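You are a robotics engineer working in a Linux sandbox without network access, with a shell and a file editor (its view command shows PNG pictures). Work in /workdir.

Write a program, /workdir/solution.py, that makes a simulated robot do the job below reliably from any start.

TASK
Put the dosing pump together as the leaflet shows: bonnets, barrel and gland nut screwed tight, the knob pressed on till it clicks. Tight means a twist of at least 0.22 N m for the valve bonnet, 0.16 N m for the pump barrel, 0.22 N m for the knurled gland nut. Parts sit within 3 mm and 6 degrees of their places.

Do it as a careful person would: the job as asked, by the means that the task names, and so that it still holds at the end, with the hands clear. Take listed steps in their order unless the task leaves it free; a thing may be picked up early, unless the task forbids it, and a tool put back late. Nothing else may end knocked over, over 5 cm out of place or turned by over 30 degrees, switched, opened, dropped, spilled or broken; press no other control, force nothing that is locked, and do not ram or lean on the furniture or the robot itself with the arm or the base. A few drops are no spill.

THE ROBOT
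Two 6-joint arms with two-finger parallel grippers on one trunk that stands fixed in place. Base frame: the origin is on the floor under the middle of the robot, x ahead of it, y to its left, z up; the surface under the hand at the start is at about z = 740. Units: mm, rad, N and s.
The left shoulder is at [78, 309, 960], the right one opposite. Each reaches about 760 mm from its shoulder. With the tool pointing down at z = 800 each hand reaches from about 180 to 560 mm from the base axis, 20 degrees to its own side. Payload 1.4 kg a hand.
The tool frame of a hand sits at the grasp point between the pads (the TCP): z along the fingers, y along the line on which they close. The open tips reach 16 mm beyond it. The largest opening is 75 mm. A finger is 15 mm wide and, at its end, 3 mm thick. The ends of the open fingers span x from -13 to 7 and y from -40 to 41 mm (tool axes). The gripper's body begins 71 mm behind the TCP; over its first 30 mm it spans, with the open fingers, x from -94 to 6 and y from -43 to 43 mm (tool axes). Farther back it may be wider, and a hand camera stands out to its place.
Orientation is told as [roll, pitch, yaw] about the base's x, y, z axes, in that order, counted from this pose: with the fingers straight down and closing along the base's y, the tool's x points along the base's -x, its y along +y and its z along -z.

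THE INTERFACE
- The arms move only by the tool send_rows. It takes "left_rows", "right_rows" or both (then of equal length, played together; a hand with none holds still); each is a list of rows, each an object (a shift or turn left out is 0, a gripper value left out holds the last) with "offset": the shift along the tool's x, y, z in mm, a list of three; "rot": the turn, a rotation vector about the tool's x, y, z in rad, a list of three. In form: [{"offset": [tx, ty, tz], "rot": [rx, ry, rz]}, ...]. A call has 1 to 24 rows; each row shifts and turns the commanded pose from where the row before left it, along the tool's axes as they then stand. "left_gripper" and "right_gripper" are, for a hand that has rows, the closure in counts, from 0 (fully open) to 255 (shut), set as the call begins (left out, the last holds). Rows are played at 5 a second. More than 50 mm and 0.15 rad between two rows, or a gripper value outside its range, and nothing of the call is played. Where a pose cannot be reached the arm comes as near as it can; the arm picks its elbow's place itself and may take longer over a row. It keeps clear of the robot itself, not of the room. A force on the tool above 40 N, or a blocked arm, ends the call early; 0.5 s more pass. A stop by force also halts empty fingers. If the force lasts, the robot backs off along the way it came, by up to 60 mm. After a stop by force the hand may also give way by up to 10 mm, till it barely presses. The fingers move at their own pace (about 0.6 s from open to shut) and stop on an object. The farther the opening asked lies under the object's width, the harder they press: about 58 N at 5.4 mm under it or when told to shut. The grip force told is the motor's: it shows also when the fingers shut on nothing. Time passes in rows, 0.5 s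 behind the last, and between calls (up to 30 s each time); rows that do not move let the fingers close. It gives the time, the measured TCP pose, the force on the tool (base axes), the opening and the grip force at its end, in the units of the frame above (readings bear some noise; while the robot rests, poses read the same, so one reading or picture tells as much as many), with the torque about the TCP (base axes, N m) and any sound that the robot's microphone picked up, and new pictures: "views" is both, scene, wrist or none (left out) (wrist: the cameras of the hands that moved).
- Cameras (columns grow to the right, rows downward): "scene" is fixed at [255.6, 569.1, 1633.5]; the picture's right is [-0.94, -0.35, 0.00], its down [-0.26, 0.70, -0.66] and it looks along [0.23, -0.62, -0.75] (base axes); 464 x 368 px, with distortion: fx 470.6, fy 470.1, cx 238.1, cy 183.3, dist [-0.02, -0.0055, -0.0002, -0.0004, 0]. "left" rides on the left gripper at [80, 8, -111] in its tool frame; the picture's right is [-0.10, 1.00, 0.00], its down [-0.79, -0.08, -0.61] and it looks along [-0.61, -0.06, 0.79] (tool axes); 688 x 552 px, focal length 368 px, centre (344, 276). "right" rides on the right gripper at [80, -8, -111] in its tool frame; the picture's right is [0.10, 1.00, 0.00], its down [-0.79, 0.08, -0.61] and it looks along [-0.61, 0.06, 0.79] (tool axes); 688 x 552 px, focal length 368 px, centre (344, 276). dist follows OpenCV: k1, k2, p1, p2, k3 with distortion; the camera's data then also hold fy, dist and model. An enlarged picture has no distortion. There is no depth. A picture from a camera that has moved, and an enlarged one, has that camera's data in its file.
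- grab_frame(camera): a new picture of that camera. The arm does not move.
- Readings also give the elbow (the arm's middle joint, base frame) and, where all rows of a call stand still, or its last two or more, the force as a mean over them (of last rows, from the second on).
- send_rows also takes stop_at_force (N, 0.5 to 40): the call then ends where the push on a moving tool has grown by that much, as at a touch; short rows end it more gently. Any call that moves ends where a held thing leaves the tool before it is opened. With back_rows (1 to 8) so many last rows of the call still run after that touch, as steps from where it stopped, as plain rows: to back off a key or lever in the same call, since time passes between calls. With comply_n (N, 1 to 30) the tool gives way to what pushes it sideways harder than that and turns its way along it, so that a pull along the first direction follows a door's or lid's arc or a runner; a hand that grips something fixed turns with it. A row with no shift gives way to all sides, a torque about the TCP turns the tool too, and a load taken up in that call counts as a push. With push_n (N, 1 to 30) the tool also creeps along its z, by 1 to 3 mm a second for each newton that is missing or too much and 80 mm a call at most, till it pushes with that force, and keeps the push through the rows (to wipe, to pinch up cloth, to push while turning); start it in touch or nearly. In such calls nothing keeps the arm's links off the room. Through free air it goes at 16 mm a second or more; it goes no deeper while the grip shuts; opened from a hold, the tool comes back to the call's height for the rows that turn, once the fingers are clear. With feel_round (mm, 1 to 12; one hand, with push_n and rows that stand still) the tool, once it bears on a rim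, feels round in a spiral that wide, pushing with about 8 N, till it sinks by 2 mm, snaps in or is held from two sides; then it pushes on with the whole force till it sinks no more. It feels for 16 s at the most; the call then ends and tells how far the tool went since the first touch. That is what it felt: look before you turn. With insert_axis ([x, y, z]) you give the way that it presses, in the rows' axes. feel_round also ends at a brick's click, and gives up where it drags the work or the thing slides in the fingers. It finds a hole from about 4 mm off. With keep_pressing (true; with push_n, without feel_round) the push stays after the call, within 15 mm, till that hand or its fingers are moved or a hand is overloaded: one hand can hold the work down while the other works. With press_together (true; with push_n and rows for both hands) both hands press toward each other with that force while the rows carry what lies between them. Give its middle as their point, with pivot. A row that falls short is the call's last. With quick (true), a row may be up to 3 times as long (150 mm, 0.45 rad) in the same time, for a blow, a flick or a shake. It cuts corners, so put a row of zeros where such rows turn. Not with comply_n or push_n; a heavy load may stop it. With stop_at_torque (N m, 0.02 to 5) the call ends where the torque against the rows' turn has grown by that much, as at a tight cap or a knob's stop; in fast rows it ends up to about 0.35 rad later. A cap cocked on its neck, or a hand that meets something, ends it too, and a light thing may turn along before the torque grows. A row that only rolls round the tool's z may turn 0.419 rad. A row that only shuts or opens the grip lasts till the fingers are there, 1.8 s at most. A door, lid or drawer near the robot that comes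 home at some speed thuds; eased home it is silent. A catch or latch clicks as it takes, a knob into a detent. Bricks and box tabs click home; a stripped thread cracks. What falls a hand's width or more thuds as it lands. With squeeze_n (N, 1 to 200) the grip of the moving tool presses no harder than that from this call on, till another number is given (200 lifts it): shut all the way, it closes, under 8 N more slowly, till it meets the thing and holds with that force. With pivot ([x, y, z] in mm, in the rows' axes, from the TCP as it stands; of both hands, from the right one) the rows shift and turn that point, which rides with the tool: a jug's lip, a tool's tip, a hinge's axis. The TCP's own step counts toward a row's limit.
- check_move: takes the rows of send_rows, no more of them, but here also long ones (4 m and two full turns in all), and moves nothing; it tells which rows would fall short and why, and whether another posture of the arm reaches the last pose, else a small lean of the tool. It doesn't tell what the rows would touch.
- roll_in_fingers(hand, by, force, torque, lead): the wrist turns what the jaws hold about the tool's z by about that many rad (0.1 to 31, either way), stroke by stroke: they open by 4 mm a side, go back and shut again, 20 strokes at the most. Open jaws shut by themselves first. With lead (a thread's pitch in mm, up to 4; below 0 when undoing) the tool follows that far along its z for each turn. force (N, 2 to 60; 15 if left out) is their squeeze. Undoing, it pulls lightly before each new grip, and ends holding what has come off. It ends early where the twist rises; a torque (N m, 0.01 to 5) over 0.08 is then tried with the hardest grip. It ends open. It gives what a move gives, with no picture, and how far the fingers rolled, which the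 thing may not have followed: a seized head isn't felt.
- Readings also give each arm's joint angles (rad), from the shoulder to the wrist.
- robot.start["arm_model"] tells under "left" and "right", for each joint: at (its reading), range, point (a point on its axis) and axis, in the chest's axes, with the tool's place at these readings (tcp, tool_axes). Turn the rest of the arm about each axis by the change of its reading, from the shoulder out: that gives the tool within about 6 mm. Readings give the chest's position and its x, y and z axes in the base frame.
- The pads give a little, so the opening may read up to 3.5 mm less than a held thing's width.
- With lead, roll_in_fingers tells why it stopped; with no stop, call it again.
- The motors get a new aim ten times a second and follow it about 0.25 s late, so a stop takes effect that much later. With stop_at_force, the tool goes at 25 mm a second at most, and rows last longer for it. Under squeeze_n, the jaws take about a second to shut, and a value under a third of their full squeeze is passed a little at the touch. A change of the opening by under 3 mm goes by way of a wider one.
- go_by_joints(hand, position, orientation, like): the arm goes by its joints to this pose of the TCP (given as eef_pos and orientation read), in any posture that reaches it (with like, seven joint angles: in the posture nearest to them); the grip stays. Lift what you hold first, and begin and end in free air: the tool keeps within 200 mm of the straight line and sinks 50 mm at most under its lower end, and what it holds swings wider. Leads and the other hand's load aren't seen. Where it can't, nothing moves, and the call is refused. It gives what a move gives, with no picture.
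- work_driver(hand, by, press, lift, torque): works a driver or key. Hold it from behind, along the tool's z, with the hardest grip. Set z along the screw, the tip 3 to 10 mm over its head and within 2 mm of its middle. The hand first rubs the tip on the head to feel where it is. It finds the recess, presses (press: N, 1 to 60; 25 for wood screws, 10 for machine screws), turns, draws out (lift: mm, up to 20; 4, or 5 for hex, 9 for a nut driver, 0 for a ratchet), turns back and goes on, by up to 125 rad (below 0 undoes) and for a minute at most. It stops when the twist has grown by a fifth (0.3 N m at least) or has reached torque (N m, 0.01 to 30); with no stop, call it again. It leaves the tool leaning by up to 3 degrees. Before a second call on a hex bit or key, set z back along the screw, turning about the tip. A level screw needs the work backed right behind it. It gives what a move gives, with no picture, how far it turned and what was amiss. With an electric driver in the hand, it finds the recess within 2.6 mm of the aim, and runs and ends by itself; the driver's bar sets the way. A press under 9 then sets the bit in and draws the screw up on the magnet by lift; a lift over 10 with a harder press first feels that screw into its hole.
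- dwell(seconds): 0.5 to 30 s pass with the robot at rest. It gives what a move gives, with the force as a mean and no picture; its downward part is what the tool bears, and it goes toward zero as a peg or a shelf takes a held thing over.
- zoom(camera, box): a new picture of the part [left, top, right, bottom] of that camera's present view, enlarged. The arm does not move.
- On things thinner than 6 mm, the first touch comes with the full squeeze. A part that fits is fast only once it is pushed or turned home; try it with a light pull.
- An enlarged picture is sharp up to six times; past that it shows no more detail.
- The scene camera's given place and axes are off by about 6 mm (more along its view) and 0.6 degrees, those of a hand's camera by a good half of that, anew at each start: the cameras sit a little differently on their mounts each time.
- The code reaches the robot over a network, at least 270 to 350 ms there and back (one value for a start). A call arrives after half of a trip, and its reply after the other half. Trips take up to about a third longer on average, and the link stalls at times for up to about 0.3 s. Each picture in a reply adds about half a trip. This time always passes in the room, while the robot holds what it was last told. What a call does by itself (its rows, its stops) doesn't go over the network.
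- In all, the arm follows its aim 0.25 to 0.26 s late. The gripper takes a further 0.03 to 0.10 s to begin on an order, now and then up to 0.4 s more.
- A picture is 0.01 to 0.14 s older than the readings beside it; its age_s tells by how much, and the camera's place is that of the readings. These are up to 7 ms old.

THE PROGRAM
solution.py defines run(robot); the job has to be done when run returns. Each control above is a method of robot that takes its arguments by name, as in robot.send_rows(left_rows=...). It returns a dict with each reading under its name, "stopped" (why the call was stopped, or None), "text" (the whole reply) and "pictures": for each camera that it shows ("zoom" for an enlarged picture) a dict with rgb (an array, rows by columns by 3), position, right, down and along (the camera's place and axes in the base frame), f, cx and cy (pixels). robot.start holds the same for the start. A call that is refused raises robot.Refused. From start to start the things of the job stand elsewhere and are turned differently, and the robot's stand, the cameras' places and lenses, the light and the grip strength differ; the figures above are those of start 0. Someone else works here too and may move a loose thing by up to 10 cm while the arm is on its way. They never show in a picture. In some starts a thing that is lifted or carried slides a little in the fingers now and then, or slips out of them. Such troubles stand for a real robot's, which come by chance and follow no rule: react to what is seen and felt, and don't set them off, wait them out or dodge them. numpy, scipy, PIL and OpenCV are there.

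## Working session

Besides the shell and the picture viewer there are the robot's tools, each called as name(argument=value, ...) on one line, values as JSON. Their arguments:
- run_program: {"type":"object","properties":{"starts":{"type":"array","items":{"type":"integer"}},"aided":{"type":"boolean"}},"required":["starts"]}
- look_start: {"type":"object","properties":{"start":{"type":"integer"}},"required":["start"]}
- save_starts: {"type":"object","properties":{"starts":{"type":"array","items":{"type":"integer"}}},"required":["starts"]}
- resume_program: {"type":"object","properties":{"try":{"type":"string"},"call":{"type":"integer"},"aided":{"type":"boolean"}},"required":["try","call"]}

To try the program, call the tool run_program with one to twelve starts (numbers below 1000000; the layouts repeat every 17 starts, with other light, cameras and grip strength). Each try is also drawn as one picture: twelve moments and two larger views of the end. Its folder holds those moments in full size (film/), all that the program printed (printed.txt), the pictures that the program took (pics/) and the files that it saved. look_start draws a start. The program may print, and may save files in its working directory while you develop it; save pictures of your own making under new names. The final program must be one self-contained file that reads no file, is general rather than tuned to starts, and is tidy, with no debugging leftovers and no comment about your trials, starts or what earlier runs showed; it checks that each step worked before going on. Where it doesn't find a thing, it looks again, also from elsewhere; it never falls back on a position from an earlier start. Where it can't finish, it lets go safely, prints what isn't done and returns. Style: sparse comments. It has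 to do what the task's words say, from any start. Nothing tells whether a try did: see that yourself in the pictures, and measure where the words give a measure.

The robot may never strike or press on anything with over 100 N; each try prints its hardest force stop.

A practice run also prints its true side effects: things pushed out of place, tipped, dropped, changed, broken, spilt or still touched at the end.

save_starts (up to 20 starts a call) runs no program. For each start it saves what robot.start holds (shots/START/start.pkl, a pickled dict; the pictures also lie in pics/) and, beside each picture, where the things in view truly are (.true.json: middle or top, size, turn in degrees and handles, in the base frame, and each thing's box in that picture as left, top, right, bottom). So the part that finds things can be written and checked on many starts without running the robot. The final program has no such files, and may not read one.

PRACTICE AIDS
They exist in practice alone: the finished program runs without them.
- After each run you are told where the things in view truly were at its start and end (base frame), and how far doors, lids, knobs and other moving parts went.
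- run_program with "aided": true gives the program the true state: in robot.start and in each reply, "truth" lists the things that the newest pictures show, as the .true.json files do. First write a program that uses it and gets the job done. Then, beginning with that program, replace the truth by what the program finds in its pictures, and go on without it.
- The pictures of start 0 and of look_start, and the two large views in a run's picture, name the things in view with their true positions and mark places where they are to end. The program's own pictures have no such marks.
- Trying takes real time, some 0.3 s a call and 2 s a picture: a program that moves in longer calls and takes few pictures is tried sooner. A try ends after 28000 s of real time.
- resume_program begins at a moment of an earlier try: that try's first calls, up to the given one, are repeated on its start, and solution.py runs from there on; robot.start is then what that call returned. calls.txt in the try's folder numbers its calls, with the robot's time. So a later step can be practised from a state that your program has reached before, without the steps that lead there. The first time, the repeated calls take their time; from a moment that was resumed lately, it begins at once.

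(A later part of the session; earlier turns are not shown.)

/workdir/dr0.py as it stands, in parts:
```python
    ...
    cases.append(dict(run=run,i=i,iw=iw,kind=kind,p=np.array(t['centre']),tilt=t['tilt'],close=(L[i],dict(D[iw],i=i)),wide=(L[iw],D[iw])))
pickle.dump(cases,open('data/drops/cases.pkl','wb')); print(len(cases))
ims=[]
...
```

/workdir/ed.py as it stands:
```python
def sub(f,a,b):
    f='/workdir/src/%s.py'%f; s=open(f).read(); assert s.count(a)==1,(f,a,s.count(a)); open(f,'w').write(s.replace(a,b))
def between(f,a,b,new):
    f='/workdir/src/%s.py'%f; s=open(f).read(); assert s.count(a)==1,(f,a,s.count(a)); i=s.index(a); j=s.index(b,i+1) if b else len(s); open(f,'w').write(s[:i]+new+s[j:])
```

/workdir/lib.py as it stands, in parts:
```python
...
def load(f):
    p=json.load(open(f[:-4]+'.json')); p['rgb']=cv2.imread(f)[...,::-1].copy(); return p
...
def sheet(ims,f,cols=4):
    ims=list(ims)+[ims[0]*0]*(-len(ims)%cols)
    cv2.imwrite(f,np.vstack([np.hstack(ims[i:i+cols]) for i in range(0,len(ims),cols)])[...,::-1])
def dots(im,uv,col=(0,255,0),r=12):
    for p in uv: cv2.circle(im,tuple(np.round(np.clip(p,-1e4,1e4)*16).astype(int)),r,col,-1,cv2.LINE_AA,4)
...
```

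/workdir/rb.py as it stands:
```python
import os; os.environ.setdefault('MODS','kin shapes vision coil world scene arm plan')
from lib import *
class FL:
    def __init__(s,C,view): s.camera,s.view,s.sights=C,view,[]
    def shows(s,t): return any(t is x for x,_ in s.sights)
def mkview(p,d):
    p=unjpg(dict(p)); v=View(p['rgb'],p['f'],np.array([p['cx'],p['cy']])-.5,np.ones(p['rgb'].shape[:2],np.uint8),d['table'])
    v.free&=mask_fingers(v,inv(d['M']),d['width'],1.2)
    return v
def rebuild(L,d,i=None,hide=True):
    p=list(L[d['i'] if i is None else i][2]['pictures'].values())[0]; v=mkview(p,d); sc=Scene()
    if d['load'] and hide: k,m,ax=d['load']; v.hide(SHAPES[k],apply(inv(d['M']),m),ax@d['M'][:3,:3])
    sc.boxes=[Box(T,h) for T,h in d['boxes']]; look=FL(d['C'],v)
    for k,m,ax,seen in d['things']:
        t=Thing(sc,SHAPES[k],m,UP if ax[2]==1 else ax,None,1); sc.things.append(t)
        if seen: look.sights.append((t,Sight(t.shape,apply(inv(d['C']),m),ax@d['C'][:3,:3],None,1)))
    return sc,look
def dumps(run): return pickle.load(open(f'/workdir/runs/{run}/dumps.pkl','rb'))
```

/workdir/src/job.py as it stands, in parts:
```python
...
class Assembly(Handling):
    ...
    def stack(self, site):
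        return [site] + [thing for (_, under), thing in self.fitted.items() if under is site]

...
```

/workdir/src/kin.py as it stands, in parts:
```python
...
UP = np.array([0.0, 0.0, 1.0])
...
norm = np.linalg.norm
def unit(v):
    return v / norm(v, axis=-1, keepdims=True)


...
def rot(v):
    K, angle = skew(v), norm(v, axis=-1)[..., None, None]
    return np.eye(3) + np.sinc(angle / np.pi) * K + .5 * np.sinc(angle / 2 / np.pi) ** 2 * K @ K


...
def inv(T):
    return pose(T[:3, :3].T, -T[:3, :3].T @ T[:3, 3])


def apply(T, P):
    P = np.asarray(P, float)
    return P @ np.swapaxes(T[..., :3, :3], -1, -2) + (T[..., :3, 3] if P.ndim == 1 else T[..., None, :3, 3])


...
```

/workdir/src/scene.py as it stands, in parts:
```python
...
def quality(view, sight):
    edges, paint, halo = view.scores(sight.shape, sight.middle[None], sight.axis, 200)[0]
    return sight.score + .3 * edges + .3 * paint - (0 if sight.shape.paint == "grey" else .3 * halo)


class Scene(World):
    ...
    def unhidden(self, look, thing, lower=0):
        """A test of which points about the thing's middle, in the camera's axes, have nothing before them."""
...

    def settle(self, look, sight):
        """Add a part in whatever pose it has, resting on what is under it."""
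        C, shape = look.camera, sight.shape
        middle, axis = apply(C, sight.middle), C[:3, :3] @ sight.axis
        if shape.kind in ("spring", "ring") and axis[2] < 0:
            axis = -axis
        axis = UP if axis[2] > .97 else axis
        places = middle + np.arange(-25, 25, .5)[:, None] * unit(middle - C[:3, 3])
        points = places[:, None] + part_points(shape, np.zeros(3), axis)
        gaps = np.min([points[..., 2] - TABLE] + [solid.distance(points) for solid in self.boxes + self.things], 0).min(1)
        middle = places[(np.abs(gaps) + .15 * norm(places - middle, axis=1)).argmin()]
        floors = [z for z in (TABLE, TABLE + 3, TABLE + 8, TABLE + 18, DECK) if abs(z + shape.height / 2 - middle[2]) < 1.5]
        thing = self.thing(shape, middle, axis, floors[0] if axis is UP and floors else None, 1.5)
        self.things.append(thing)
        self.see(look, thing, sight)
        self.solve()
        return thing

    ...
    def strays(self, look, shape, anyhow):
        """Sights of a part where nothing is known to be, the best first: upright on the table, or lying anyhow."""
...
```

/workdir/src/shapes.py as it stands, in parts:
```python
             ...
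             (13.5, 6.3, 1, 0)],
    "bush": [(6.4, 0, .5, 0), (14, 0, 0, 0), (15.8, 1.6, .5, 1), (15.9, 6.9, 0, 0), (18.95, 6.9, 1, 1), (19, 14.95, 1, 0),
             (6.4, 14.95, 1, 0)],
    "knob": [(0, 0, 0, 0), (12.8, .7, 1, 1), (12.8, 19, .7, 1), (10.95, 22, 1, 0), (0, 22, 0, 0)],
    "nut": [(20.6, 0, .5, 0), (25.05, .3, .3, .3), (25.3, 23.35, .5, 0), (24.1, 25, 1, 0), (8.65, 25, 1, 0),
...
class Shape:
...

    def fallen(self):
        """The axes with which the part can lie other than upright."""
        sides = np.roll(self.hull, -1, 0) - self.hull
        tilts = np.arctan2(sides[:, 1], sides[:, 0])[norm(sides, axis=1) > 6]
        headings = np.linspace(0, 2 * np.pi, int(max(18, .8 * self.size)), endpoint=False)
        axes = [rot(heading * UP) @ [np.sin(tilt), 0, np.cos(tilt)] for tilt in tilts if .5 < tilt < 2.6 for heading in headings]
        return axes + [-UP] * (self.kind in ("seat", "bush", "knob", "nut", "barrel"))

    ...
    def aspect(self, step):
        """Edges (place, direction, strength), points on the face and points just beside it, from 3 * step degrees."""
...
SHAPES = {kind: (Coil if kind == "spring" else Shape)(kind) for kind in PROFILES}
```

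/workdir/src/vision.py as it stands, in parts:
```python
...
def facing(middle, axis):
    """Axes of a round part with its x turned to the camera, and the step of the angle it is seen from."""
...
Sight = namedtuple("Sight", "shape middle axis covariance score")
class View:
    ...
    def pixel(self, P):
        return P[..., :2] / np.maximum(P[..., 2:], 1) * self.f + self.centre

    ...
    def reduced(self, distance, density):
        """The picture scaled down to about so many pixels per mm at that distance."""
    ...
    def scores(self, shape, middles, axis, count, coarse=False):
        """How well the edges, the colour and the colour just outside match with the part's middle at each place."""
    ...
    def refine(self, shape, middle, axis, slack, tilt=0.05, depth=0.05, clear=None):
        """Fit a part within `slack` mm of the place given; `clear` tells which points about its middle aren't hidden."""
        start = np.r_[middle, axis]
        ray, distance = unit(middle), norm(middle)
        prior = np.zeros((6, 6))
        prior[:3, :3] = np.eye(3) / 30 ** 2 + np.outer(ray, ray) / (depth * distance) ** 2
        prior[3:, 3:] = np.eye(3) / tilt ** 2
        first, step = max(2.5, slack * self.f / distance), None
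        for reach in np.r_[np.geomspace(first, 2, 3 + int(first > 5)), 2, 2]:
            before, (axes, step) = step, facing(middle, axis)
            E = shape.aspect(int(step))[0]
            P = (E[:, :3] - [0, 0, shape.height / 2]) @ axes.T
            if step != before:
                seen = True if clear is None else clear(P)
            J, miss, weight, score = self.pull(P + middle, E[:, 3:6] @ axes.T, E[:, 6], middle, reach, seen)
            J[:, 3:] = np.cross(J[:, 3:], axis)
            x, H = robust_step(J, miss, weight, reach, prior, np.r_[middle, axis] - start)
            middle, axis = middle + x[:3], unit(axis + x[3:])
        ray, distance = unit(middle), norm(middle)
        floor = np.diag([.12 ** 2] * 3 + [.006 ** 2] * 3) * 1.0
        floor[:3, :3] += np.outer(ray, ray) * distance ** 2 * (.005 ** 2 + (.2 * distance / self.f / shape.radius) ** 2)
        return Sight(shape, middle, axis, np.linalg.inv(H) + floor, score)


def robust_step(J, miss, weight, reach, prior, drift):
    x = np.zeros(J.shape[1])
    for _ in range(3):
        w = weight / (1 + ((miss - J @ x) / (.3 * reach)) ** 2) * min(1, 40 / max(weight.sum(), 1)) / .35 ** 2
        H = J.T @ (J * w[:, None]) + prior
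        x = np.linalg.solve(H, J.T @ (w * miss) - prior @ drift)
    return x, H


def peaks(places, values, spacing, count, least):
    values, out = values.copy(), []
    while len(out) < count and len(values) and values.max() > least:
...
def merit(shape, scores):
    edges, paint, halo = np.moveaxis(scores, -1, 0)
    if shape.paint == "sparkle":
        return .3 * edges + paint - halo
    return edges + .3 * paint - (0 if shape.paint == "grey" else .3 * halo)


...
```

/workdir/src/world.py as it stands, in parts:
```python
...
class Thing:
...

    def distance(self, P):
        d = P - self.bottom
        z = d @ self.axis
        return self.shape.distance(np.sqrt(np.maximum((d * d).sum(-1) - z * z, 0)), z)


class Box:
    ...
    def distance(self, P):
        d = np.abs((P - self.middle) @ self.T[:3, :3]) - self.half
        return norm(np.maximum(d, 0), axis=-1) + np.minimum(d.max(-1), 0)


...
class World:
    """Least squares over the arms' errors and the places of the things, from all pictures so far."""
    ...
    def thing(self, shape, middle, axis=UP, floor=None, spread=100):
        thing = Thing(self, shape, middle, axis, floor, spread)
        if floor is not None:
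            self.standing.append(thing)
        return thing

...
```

View /workdir/v/a.png

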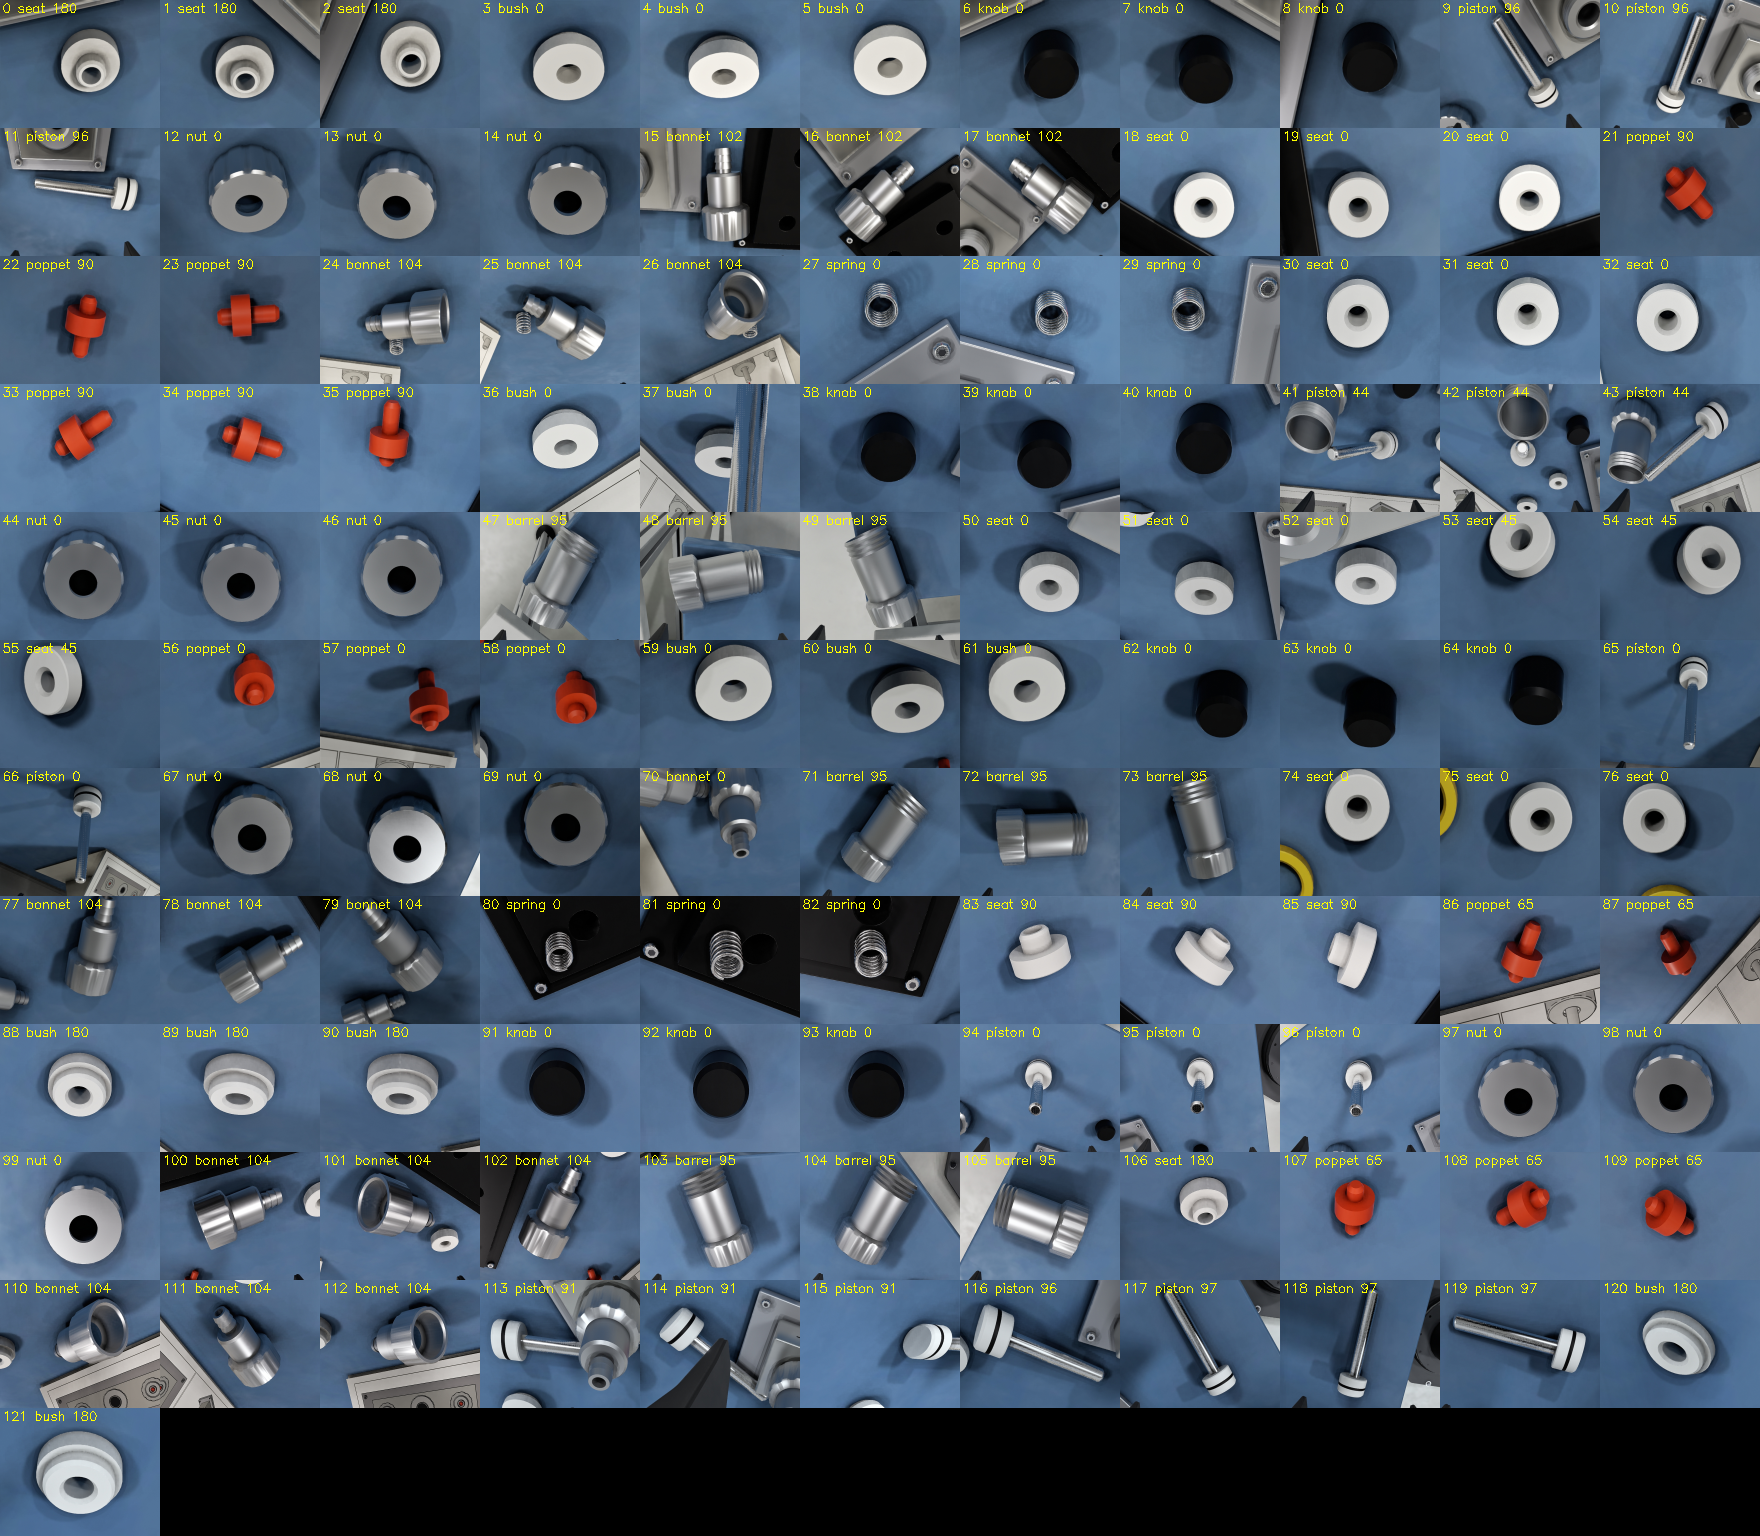

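```bash
cd /workdir && export OMP_NUM_THREADS=1 && python - <<'E'
from ed import *
sub('scene','''    def settle(self, look, sight):''','''    def recognise(self, look, shape, place):
        """The best fit of a part near a place, among all the ways in which it can stand or lie."""
        C, guesses = look.camera, []
        middle, clear = apply(inv(C), place), self.unhidden(look, Thing(World(), shape, place, UP, None, 1))
        coarse, fine = (look.view.reduced(middle[2], density) for density in (1.2, 3))
        grid = np.linspace(-15, 15, 25)
        places = middle + np.stack(np.meshgrid(grid, grid, 0), -1).reshape(-1, 3)
        for axis in np.array([UP] + shape.fallen()) @ C[:3, :3]:
            values = merit(shape, coarse.scores(shape, places, axis, 60))
            guesses.append((-values.max(), places[values.argmax()], axis))
        guesses[1:] = sorted(guesses[1:], key=lambda guess: guess[0])
        sights = [coarse.refine(shape, at, axis, 3, .15) for _, at, axis in guesses[:10]]
        sights = [fine.polish(sight, lambda P: clear(P + sight.middle - middle)) for sight in sorted(sights, key=lambda s: -quality(coarse, s))[:4]]
        return sights

    def settle(self, look, sight):''')
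sub('vision','''        return Sight(shape, middle, axis, np.linalg.inv(H) + floor, score)
''','''        return Sight(shape, middle, axis, np.linalg.inv(H) + floor, score)

    def polish(self, sight, clear):
        """Fit a part again from nearer, further, tilted and slid along its axis, as long as that helps."""
        best = self.refine(*sight[:3], 1, .15, clear=clear)
        for _ in range(3):
            shape, middle, axis, _, score = best
            nod = np.cross(unit(np.cross(middle, axis)), axis)
            starts = [start for k in (1, -1) for start in ((middle * (1 + .04 * k), axis), (middle, unit(axis + .2 * k * nod)), (middle + 2.5 * k * axis, axis))]
            best = max([best] + [self.refine(shape, *start, 1.2, .15, clear=clear) for start in starts], key=lambda s: s.score)
            if best.score < score + .02:
                break
        return best
''')
E
cat > dr1.py <<'E'
from rb import *
cases=pickle.load(open('data/drops/cases.pkl','rb')); rng=np.random.default_rng(0); ims=[]
sel=eval(sys.argv[1])
for n in sel:
    c=cases[n]
    if c['kind']=='spring': continue
    sc,look=rebuild({c['i']:c['close'][0]},c['close'][1]); sh=SHAPES[c['kind']]; C=look.camera
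    sc.things=[t for t in sc.things if not(t.kind==c['kind'] and norm(t.middle-c['p'])<20)]
    t0=time.time(); S=sc.recognise(look,sh,c['p']+unit(c['p']-C[:3,3])*rng.uniform(-8,8)); v=look.view.reduced(S[0].middle[2],1.2)
    S.sort(key=lambda s:-quality(v,s))
    tilt=lambda s:np.degrees(np.arccos((C[:3,:3]@s.axis)[2]))
    s=S[0]; alt=[x for x in S if x.axis@s.axis<.8]
    print(n,c['kind'],c['tilt'],'BAD' if abs(tilt(s)-c['tilt'])>10 else '','| tilt %.0f score %.2f q %.2f'%(tilt(s),s.score,quality(v,s)),(apply(C,s.middle)-c['p']).round(1),['%.0f: %.2f %.2f'%(tilt(x),x.score,quality(v,x)) for x in alt[:1]],'%.1fs'%(time.time()-t0),flush=True)
    axes,step=facing(s.middle,s.axis); E=sh.aspect(int(step))[0]; im=look.view.rgb.copy(); dots(im,look.view.pixel((E[:,:3]-[0,0,sh.height/2])@axes.T+s.middle),r=28)
    ims.append(cv2.putText(cv2.resize(im,(400,320),interpolation=cv2.INTER_AREA),str(n),(2,14),0,.5,(255,255,0)))
sheet(ims[:20],'v/a.png',4)
E
(python dr1.py 'range(0,61)' > /tmp/a.txt & python dr1.py 'range(61,122)' > /tmp/b.txt; wait; cat /tmp/a.txt /tmp/b.txt)
```

```text
0 seat 180  | tilt 180 score 0.80 q 1.24 [ 3.3  5.  -1.4] ['32: 0.60 1.00'] 1.1s
1 seat 180  | tilt 179 score 0.81 q 1.23 [ 3.3  6.1 -1.5] ['1: 0.71 1.11'] 0.9s
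2 seat 180  | tilt 179 score 0.79 q 1.25 [ 1.4  3.4 -1. ] ['40: 0.63 1.08'] 0.8s
3 bush 0  | tilt 0 score 0.84 q 1.31 [ 2.   4.1 -1.4] ['180: 0.62 1.04'] 1.1s
4 bush 0  | tilt 0 score 0.85 q 1.29 [ 2.5  3.7 -1.5] ['180: 0.60 1.02'] 0.9s
5 bush 0  | tilt 1 score 0.84 q 1.30 [ 2.1  4.  -1.6] ['179: 0.61 1.04'] 0.7s
6 knob 0 BAD | tilt 179 score 0.71 q 1.18 [ 2.1  3.6 -2.1] ['1: 0.71 1.16'] 0.8s
7 knob 0 BAD | tilt 180 score 0.67 q 1.14 [ 2.5  3.8 -1.6] ['1: 0.66 1.13'] 0.7s
8 knob 0 BAD | tilt 179 score 0.73 q 1.19 [ 2.5  3.9 -1.9] ['0: 0.70 1.16'] 0.5s
9 piston 96  | tilt 98 score 0.50 q 0.92 [ 6.5  2.5 -4.2] [] 3.0s
10 piston 96  | tilt 95 score 0.67 q 1.09 [2.5 3.5 1.6] [] 1.1s
11 piston 96  | tilt 96 score 0.57 q 0.95 [ 3.6  2.6 -1.5] [] 1.7s
12 nut 0  | tilt 1 score 0.63 q 1.09 [2.2 4.  2. ] ['86: 0.47 0.87'] 0.9s
13 nut 0  | tilt 0 score 0.65 q 1.12 [2.3 5.  0.4] ['91: 0.34 0.64'] 0.6s
14 nut 0  | tilt 0 score 0.64 q 1.10 [1.9 5.4 0.5] ['100: 0.41 0.71'] 0.6s
15 bonnet 102  | tilt 103 score 0.50 q 0.87 [3.1 3.8 0.4] ['93: 0.34 0.70'] 1.5s
16 bonnet 102  | tilt 103 score 0.63 q 1.01 [ 2.5  5.9 -0.1] ['105: 0.49 0.88'] 1.4s
17 bonnet 102  | tilt 105 score 0.42 q 0.80 [ 3.6  1.2 -0.1] ['103: 0.33 0.70'] 1.1s
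18 seat 0  | tilt 1 score 0.79 q 1.26 [3.  5.2 1.6] [] 0.7s
19 seat 0  | tilt 1 score 0.79 q 1.25 [1.7 5.9 1.4] [] 0.5s
20 seat 0  | tilt 1 score 0.78 q 1.25 [2.7 3.7 1.3] [] 0.9s
21 poppet 90  | tilt 90 score 0.80 q 1.23 [2.2 3.1 1.6] ['136: 0.55 0.96'] 0.9s
22 poppet 90  | tilt 90 score 0.80 q 1.24 [2.6 3.8 1.7] ['143: 0.56 0.98'] 0.7s
23 poppet 90  | tilt 89 score 0.82 q 1.25 [1.7 3.1 1.3] ['144: 0.49 0.84'] 0.7s
24 bonnet 104  | tilt 104 score 0.61 q 0.97 [ 1.9  4.9 -1.7] [] 2.5s
25 bonnet 104  | tilt 105 score 0.56 q 0.80 [ 2.7  5.9 -1.9] [] 2.1s
26 bonnet 104  | tilt 104 score 0.58 q 0.91 [ 2.8  3.9 -3.3] [] 1.0s
30 seat 0  | tilt 0 score 0.80 q 1.28 [-3.9  1.7  0.2] ['179: 0.65 1.11'] 0.6s
31 seat 0  | tilt 0 score 0.80 q 1.28 [-4.1  2.7 -0.2] [] 0.5s
32 seat 0  | tilt 0 score 0.80 q 1.28 [-4.   1.3  0.1] ['179: 0.66 1.12'] 0.5s
33 poppet 90  | tilt 90 score 0.79 q 1.22 [-5.8  3.5 -0.4] ['134: 0.51 0.87'] 0.5s
34 poppet 90  | tilt 91 score 0.78 q 1.21 [-6.1  3.5 -0.6] ['131: 0.49 0.87'] 0.5s
35 poppet 90  | tilt 90 score 0.79 q 1.23 [-5.5  3.5  0.2] ['90: 0.64 0.96'] 0.5s
36 bush 0  | tilt 0 score 0.80 q 1.27 [-3.3  6.  -0.8] ['180: 0.57 0.99'] 0.7s
37 bush 0  | tilt 0 score 0.86 q 1.12 [-2.4  8.7 -2.6] ['180: 0.67 0.91'] 0.6s
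38 knob 0 BAD | tilt 180 score 0.71 q 1.17 [-2.2  4.  -1.1] ['0: 0.67 1.12'] 0.4s
39 knob 0 BAD | tilt 180 score 0.72 q 1.19 [-2.   3.3 -0.7] ['0: 0.72 1.17'] 0.3s
40 knob 0 BAD | tilt 180 score 0.71 q 1.17 [-1.6  4.7 -1.2] ['0: 0.69 1.15'] 0.3s
41 piston 44 BAD | tilt 78 score 0.31 q 0.65 [ 11.1  -8.4 -22. ] [] 1.3s
42 piston 44 BAD | tilt 77 score 0.33 q 0.68 [-12.5   2.5 -21.1] ['75: 0.30 0.65'] 2.0s
43 piston 44 BAD | tilt 97 score 0.26 q 0.56 [ 17.7   0.6 -18.5] ['70: 0.30 0.56'] 1.3s
44 nut 0  | tilt 1 score 0.60 q 1.07 [-0.6  2.2  1.3] ['166: 0.36 0.74'] 0.6s
45 nut 0  | tilt 1 score 0.61 q 1.07 [-0.7  2.4  1.1] ['179: 0.37 0.69'] 0.5s
46 nut 0  | tilt 1 score 0.61 q 1.07 [-0.7  2.2  0.9] ['175: 0.35 0.71'] 0.5s
47 barrel 95  | tilt 96 score 0.60 q 0.97 [ 2.8 -2.1  1.9] [] 1.0s
48 barrel 95  | tilt 95 score 0.44 q 0.79 [ 4.1 -0.5 -4. ] [] 0.8s
49 barrel 95  | tilt 96 score 0.60 q 0.95 [ 2.6 -2.6  1.4] ['179: 0.32 0.70'] 0.8s
50 seat 0  | tilt 0 score 0.82 q 1.26 [-1.5  4.8 -0.2] ['180: 0.69 1.10'] 0.5s
51 seat 0  | tilt 0 score 0.81 q 1.26 [-1.7  5.2 -0.5] ['180: 0.67 1.08'] 0.6s
52 seat 0  | tilt 0 score 0.81 q 1.22 [-1.7  4.5  0.2] ['180: 0.67 1.04'] 0.6s
53 seat 45  | tilt 45 score 0.76 q 1.22 [-12.2   5.8   0.4] [] 0.4s
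54 seat 45  | tilt 45 score 0.78 q 1.23 [-13.2   6.3   0.4] [] 0.4s
55 seat 45  | tilt 44 score 0.80 q 1.26 [-12.1   4.8   0.5] [] 0.4s
56 poppet 0  | tilt 0 score 0.78 q 1.25 [-11.6  10.7   0.8] ['44: 0.60 1.04'] 0.6s
57 poppet 0  | tilt 0 score 0.82 q 1.26 [-11.6   9.7   0.3] ['54: 0.59 0.99'] 0.7s
58 poppet 0  | tilt 0 score 0.77 q 1.22 [ 3.3 11.9  7.3] ['45: 0.59 1.00'] 0.5s
59 bush 0  | tilt 0 score 0.84 q 1.27 [-9.6 11.  -0.7] ['180: 0.62 1.02'] 0.6s
60 bush 0  | tilt 0 score 0.85 q 1.24 [-9.7 10.7 -0.6] ['180: 0.62 0.98'] 0.6s
61 bush 0  | tilt 0 score 0.85 q 1.30 [-7.4 10.9  0.3] ['180: 0.62 1.04'] 1.8s
62 knob 0  | tilt 1 score 0.67 q 1.14 [-3.5  9.8  1.1] ['179: 0.65 1.12'] 0.6s
63 knob 0  | tilt 1 score 0.65 q 1.11 [-2.6  8.1  0.4] ['86: 0.56 1.01'] 0.6s
64 knob 0  | tilt 1 score 0.75 q 1.20 [-3.5 12.   0.8] ['178: 0.66 1.13'] 0.4s
65 piston 0  | tilt 0 score 0.73 q 1.19 [-0.3 12.7  0.1] ['88: 0.29 0.59'] 2.4s
66 piston 0  | tilt 1 score 0.70 q 1.06 [1.7 9.6 0.6] ['96: 0.29 0.54'] 1.3s
67 nut 0  | tilt 1 score 0.66 q 1.14 [-7.6  4.2  2.6] ['173: 0.37 0.74'] 0.8s
68 nut 0  | tilt 1 score 0.70 q 1.19 [-7.9  4.2  2.4] ['174: 0.35 0.73'] 0.6s
69 nut 0  | tilt 2 score 0.59 q 1.07 [-6.9  3.8  2.5] ['171: 0.37 0.76'] 0.5s
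70 bonnet 0  | tilt 0 score 0.69 q 1.08 [-14.8  14.5  -1. ] ['101: 0.23 0.49'] 1.6s
71 barrel 95  | tilt 95 score 0.54 q 0.89 [-0.7  4.5 -0.1] [] 1.6s
72 barrel 95  | tilt 95 score 0.38 q 0.73 [-3.7  0.4  4.4] [] 0.8s
73 barrel 95  | tilt 95 score 0.53 q 0.90 [-1.2  3.9  0.1] [] 1.1s
74 seat 0  | tilt 1 score 0.78 q 1.25 [-11.2   5.8   0.5] [] 0.7s
75 seat 0  | tilt 1 score 0.80 q 1.26 [-11.1   6.4   0.7] [] 0.4s
76 seat 0  | tilt 1 score 0.79 q 1.26 [-11.7   4.2   1. ] [] 0.7s
77 bonnet 104  | tilt 103 score 0.32 q 0.58 [-0.6  3.9 11. ] ['105: 0.24 0.57'] 1.3s
78 bonnet 104  | tilt 113 score 0.38 q 0.65 [-14.1   8.8   1.1] [] 1.0s
79 bonnet 104  | tilt 109 score 0.40 q 0.69 [-8.7  9.2 -6.1] ['91: 0.32 0.61'] 1.0s
83 seat 90  | tilt 90 score 0.74 q 1.17 [-5.3  0.1 -0.6] ['90: 0.57 0.95'] 0.5s
84 seat 90  | tilt 90 score 0.73 q 1.16 [-6.8  0.4 -0.2] ['90: 0.55 0.89'] 0.4s
85 seat 90  | tilt 91 score 0.66 q 1.10 [-5.1 -0.6  0.2] ['89: 0.51 0.84'] 0.4s
86 poppet 65  | tilt 66 score 0.81 q 1.25 [-5.1  3.8 -0.2] ['72: 0.45 0.81'] 0.9s
87 poppet 65  | tilt 66 score 0.78 q 1.21 [-3.7  5.4 -0.3] [] 0.6s
88 bush 180  | tilt 180 score 0.76 q 1.20 [0.5 0.4 0.9] ['0: 0.61 1.02'] 0.5s
89 bush 180  | tilt 180 score 0.72 q 1.15 [0.6 0.8 0.1] ['6: 0.48 0.87'] 0.4s
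90 bush 180  | tilt 179 score 0.71 q 1.14 [0.5 0.6 0.5] ['0: 0.56 0.90'] 0.7s
91 knob 0 BAD | tilt 180 score 0.79 q 1.23 [-2.1 -1.7  1.2] ['0: 0.71 1.16'] 0.4s
92 knob 0 BAD | tilt 180 score 0.81 q 1.26 [-1.6 -2.2  1. ] ['0: 0.75 1.21'] 0.5s
93 knob 0 BAD | tilt 180 score 0.75 q 1.21 [-2.  -1.3  0.7] ['0: 0.73 1.19'] 0.5s
94 piston 0  | tilt 0 score 0.76 q 1.22 [-0.3 -2.5  0.5] ['77: 0.23 0.39'] 1.4s
95 piston 0  | tilt 1 score 0.72 q 1.16 [-0.1 -2.6  0.5] ['89: 0.21 0.39'] 0.8s
96 piston 0  | tilt 0 score 0.72 q 1.16 [-0.  -2.3  0.6] ['106: 0.19 0.30'] 1.1s
97 nut 0  | tilt 1 score 0.61 q 1.07 [ 3.2 -1.8  1.9] ['170: 0.34 0.70'] 0.5s
98 nut 0  | tilt 1 score 0.63 q 1.09 [ 3.2 -1.5  2.2] ['175: 0.35 0.68'] 0.7s
99 nut 0  | tilt 0 score 0.63 q 1.12 [ 3.6 -2.3  1.1] ['179: 0.37 0.69'] 0.6s
100 bonnet 104  | tilt 105 score 0.61 q 0.94 [-5.1  1.8 -0.9] [] 1.6s
101 bonnet 104  | tilt 104 score 0.62 q 0.91 [-4.4  1.7 -1.7] ['115: 0.39 0.66'] 0.9s
102 bonnet 104  | tilt 104 score 0.67 q 0.93 [-3.8  1.1 -3. ] [] 1.1s
103 barrel 95  | tilt 96 score 0.50 q 0.88 [ 2.2 -4.6  0.4] [] 0.7s
104 barrel 95  | tilt 95 score 0.66 q 1.05 [ 1.6 -2.4  0.1] [] 0.7s
105 barrel 95  | tilt 95 score 0.66 q 1.00 [ 1.7 -3.4  0.4] [] 0.7s
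106 seat 180  | tilt 180 score 0.78 q 1.25 [-4.7  3.6 -3.3] ['0: 0.69 1.13'] 0.4s
107 poppet 65  | tilt 65 score 0.78 q 1.23 [-4.9 -0.9  2.2] ['22: 0.55 0.98'] 0.5s
108 poppet 65  | tilt 65 score 0.77 q 1.22 [-5.2 -1.   1.6] ['123: 0.56 0.97'] 0.4s
109 poppet 65  | tilt 65 score 0.78 q 1.23 [-3.7 -1.2  2.1] ['132: 0.59 0.99'] 0.5s
110 bonnet 104  | tilt 106 score 0.53 q 0.87 [-2.4  2.4  0.5] [] 1.0s
111 bonnet 104  | tilt 103 score 0.64 q 0.91 [-0.7  1.5 -1.4] [] 1.2s
112 bonnet 104  | tilt 106 score 0.53 q 0.84 [-2.3  1.5 -0.4] ['113: 0.38 0.65'] 0.9s
113 piston 91  | tilt 92 score 0.64 q 0.95 [-5.  -6.8 -4.2] [] 1.7s
114 piston 91  | tilt 92 score 0.59 q 0.99 [-3.5 -4.7 -0.2] [] 1.7s
115 piston 91  | tilt 92 score 0.75 q 1.17 [-3.8 -3.2 -2.9] [] 1.1s
116 piston 96  | tilt 97 score 0.62 q 1.01 [-4.8 -5.2 -0.9] [] 1.4s
117 piston 97  | tilt 97 score 0.54 q 0.91 [-3.1 -2.5  1.3] [] 1.1s
118 piston 97  | tilt 96 score 0.50 q 0.87 [-3.  -2.3  1.8] [] 1.2s
119 piston 97  | tilt 97 score 0.60 q 0.96 [-3.7 -2.5 -0.1] [] 1.0s
120 bush 180  | tilt 180 score 0.75 q 1.19 [-5.3 -6.9 -1.4] ['0: 0.62 1.04'] 0.5s
121 bush 180  | tilt 180 score 0.75 q 1.19 [-5.1 -7.2 -1.3] ['48: 0.52 0.90'] 0.6s
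```

```bash
cd /workdir && export OMP_NUM_THREADS=1 && python dr1.py '[15,17,24,26,77,78,79,101,48,72,103,105,9,118,88,89]' >/dev/null
```

```text
(no output)
```

View /workdir/v/a.png

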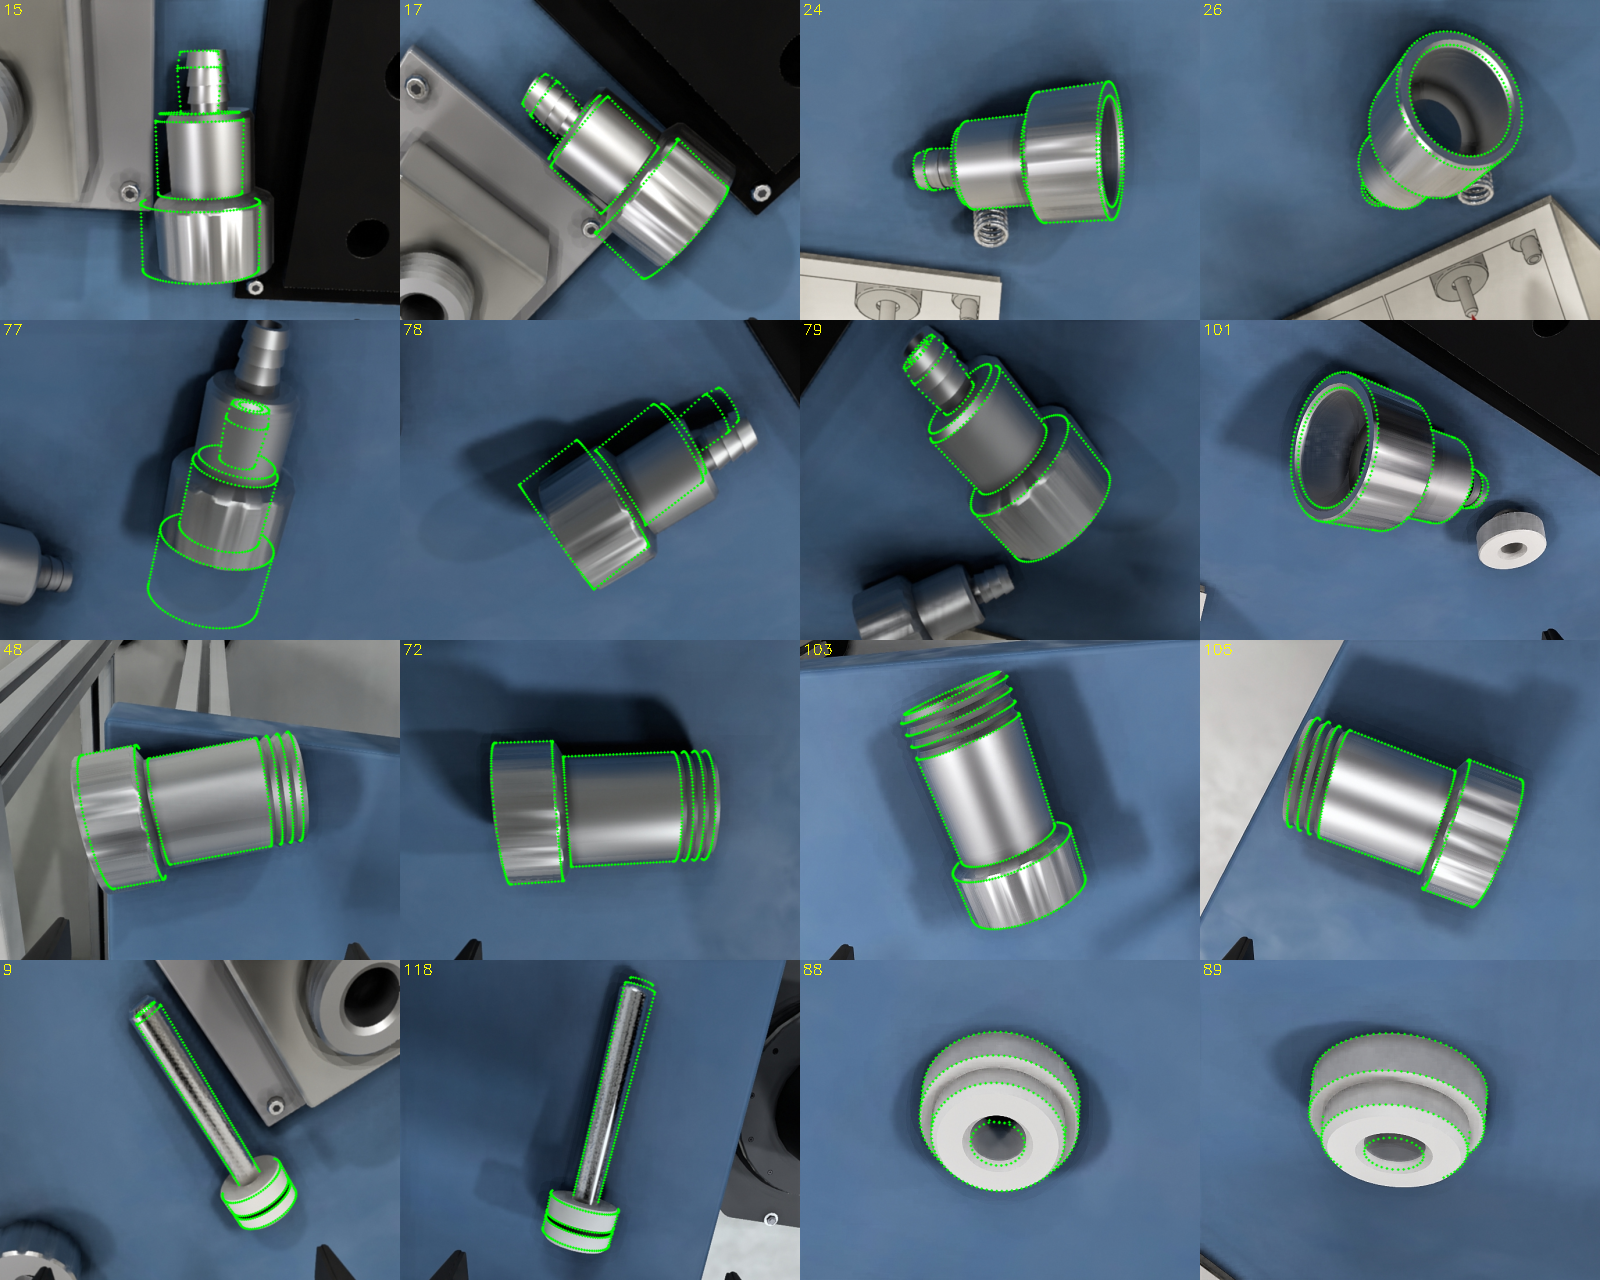

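```bash
cd /workdir && export OMP_NUM_THREADS=1 && python - <<'E'
from ed import *
between('vision','    def polish(self','def robust_step','''    def polish(self, sight, clear):
        """Fit a part again from a little off in every way, as long as that helps."""
        best = self.refine(*sight[:3], 1, .15, clear=clear)
        for _ in range(3):
            shape, middle, axis, _, score = best
            side, swing = unit(np.cross(middle, axis)), 2.5 / shape.size
            shifts, turns = [.04 * middle, 2.5 * axis, 2.5 * side], [.2 * np.cross(side, axis), swing * side]
            starts = [(middle + k * shift, axis) for shift in shifts for k in (1, -1)]
            starts += [(middle, unit(axis + k * turn)) for turn in turns for k in (1, -1)]
            best = max([best] + [self.refine(shape, *start, 1.2, .15, clear=clear) for start in starts], key=lambda s: s.score)
            if best.score < score + .02:
                break
        return best


''')
between('scene','    def recognise(self','    def settle(','''    def recognise(self, look, thing):
        """The best fit of a part near its place, among all the ways in which it can stand, lie or lean."""
        C, shape, guesses = look.camera, thing.shape, []
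        middle, clear = apply(inv(C), thing.middle), self.unhidden(look, thing)
        coarse, fine = (look.view.reduced(middle[2], density) for density in (1.2, 3))
        grid = np.linspace(-17, 17, 28)
        places = middle + np.stack(np.meshgrid(grid, grid, 0), -1).reshape(-1, 3)
        for axis in np.array([UP] + shape.fallen(.8)) @ C[:3, :3]:
            values = merit(shape, coarse.scores(shape, places, axis, 60))
            guesses.append((-values.max(), places[values.argmax()], axis))
        guesses[1:] = sorted(guesses[1:], key=lambda guess: guess[0])

        def value(sight):
            return quality(coarse, sight) + .06 * (C[2, :3] @ sight.axis > .97)

        sights = sorted([coarse.refine(shape, at, axis, 3, .15) for _, at, axis in guesses[:12]], key=value)[-4:]
        best = max([fine.polish(sight, lambda P: clear(P + sight.middle - middle)) for sight in sights], key=value)
        return value(best), best

''')
between('shapes','    def fallen(self):','    def distance(','''    def fallen(self, *leaning):
        """The axes with which the part can lie other than upright, or lean with one of these tilts."""
        sides = np.roll(self.hull, -1, 0) - self.hull
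        tilts = np.r_[np.arctan2(sides[:, 1], sides[:, 0])[norm(sides, axis=1) > 6], leaning]
        headings = np.linspace(0, 2 * np.pi, int(max(18, .8 * self.size)), endpoint=False)
        axes = [rot(heading * UP) @ [np.sin(tilt), 0, np.cos(tilt)] for tilt in tilts if .5 < tilt < 2.6 for heading in headings]
        return axes + [-UP] * (self.kind in ("seat", "bush", "knob", "nut", "barrel"))

''')
sub('shapes','''"bush": [(6.4, 0, .5, 0), (14, 0, 0, 0), (15.8''','''"bush": [(6.4, 1.9, .5, 0), (8.3, 0, .3, 0), (14, 0, 0, 0), (15.8''')
sub('shapes','''"knob": [(0, 0, 0, 0), (12.8''','''"knob": [(0, 12, 0, 0), (6, 12, 0, 0), (6, 0, 1, 0), (12.8''')
E
cat > dr1.py <<'E'
from rb import *
cases=pickle.load(open('data/drops/cases.pkl','rb')); rng=np.random.default_rng(0); ims=[]
sel=eval(sys.argv[1])
for n in sel:
    c=cases[n]
    if c['kind']=='spring': continue
    sc,look=rebuild({c['i']:c['close'][0]},c['close'][1]); sh=SHAPES[c['kind']]; C=look.camera
    sc.things=[t for t in sc.things if not(t.kind==c['kind'] and norm(t.middle-c['p'])<20)]
    p=c['p']+(np.array([-10,8,0]) if '16' in c['run'] else 0)
    t0=time.time(); q,s=sc.recognise(look,Thing(World(),sh,p+unit(p-C[:3,3])*rng.uniform(-8,8),UP,None,1))
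    tilt=lambda s:np.degrees(np.arccos((C[:3,:3]@s.axis)[2]))
    if abs(tilt(s)-c['tilt'])>3 or q<1 or len(sys.argv)>2: print(n,c['kind'],c['tilt'],'BAD' if abs(tilt(s)-c['tilt'])>10 else '','| tilt %.0f score %.2f q %.2f'%(tilt(s),s.score,q),(apply(C,s.middle)-c['p']).round(1),'%.1fs'%(time.time()-t0),flush=True)
    axes,step=facing(s.middle,s.axis); E=sh.aspect(int(step))[0]; im=look.view.rgb.copy(); dots(im,look.view.pixel((E[:,:3]-[0,0,sh.height/2])@axes.T+s.middle),r=28)
    ims.append(cv2.putText(cv2.resize(im,(400,320),interpolation=cv2.INTER_AREA),str(n),(2,14),0,.5,(255,255,0)))
sheet(ims[:20],'v/a.png',4)
E
cat > dr2.py <<'E'
from rb import *
cases=pickle.load(open('data/drops/cases.pkl','rb'))
for n in eval(sys.argv[1]):
    c=cases[n]
    if c['kind']=='spring' or c['tilt']<20: continue
    sc,look=rebuild({c['iw']:c['wide'][0]},c['wide'][1]); sh=SHAPES[c['kind']]; C=look.camera
    sc.things=[t for t in sc.things if not(t.kind==c['kind'] and norm(t.middle-c['p'])<20)]; look.sights=[x for x in look.sights if x[0] in sc.things]
    p=c['p']+(np.array([-10,8,0]) if '16' in c['run'] else 0)
    t0=time.time(); S=sc.strays(look,sh,True)
    print(n,c['kind'],c['tilt'],' '.join('%.2f@%.0f'%(s.score,norm(np.cross(unit(s.middle),apply(inv(C),p)))) for s in S[:6]),'%.1fs'%(time.time()-t0),flush=True)
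E
(python dr1.py 'range(0,61)' > /tmp/a.txt & python dr1.py 'range(61,122)' > /tmp/b.txt; wait; cat /tmp/a.txt /tmp/b.txt)
```

```text
9 piston 96  | tilt 98 score 0.50 q 0.88 [ 6.8  2.4 -4.6] 2.1s
11 piston 96  | tilt 96 score 0.57 q 0.94 [ 3.2  3.2 -0.5] 1.9s
17 bonnet 102  | tilt 102 score 0.41 q 0.78 [ 2.3 -2.   5.2] 1.7s
24 bonnet 104  | tilt 104 score 0.61 q 0.97 [ 1.9  4.9 -1.7] 2.6s
25 bonnet 104  | tilt 105 score 0.56 q 0.79 [ 2.8  6.2 -2. ] 2.2s
26 bonnet 104  | tilt 104 score 0.57 q 0.90 [ 2.8  3.9 -3.3] 1.3s
47 barrel 95  | tilt 96 score 0.60 q 0.97 [ 2.8 -2.1  1.9] 1.2s
48 barrel 95  | tilt 95 score 0.46 q 0.81 [ 4.1 -0.7 -3.7] 0.9s
49 barrel 95  | tilt 96 score 0.60 q 0.95 [ 2.6 -2.6  1.4] 0.9s
71 barrel 95  | tilt 95 score 0.54 q 0.89 [-0.7  4.5 -0.1] 1.6s
72 barrel 95  | tilt 95 score 0.56 q 0.87 [-1.7  5.   0.1] 1.2s
73 barrel 95  | tilt 95 score 0.59 q 0.96 [-1.2  3.9  0.2] 0.9s
77 bonnet 104  | tilt 103 score 0.58 q 0.82 [-15.   12.8  -0.5] 1.7s
78 bonnet 104  | tilt 104 score 0.52 q 0.81 [-15.4  12.6   0.5] 1.5s
79 bonnet 104  | tilt 103 score 0.58 q 0.83 [-15.2  13.   -0.2] 1.1s
100 bonnet 104  | tilt 106 score 0.61 q 0.95 [-6.4  1.7  0.7] 1.7s
101 bonnet 104  | tilt 104 score 0.62 q 0.91 [-4.4  1.7 -1.7] 1.5s
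102 bonnet 104  | tilt 104 score 0.67 q 0.93 [-3.8  1.1 -3. ] 1.4s
110 bonnet 104  | tilt 106 score 0.53 q 0.86 [-2.2  2.3  0.4] 1.6s
111 bonnet 104  | tilt 103 score 0.64 q 0.91 [-0.7  1.5 -1.4] 1.9s
112 bonnet 104  | tilt 106 score 0.53 q 0.84 [-2.8  1.9  0. ] 1.0s
113 piston 91  | tilt 92 score 0.64 q 0.95 [-5.  -6.8 -4.1] 2.7s
114 piston 91  | tilt 92 score 0.59 q 0.99 [-3.5 -4.8 -0.2] 3.3s
117 piston 97  | tilt 96 score 0.57 q 0.94 [-3.2 -2.7  1.8] 1.2s
118 piston 97  | tilt 95 score 0.59 q 0.96 [-2.4 -2.7  2.8] 1.4s
```

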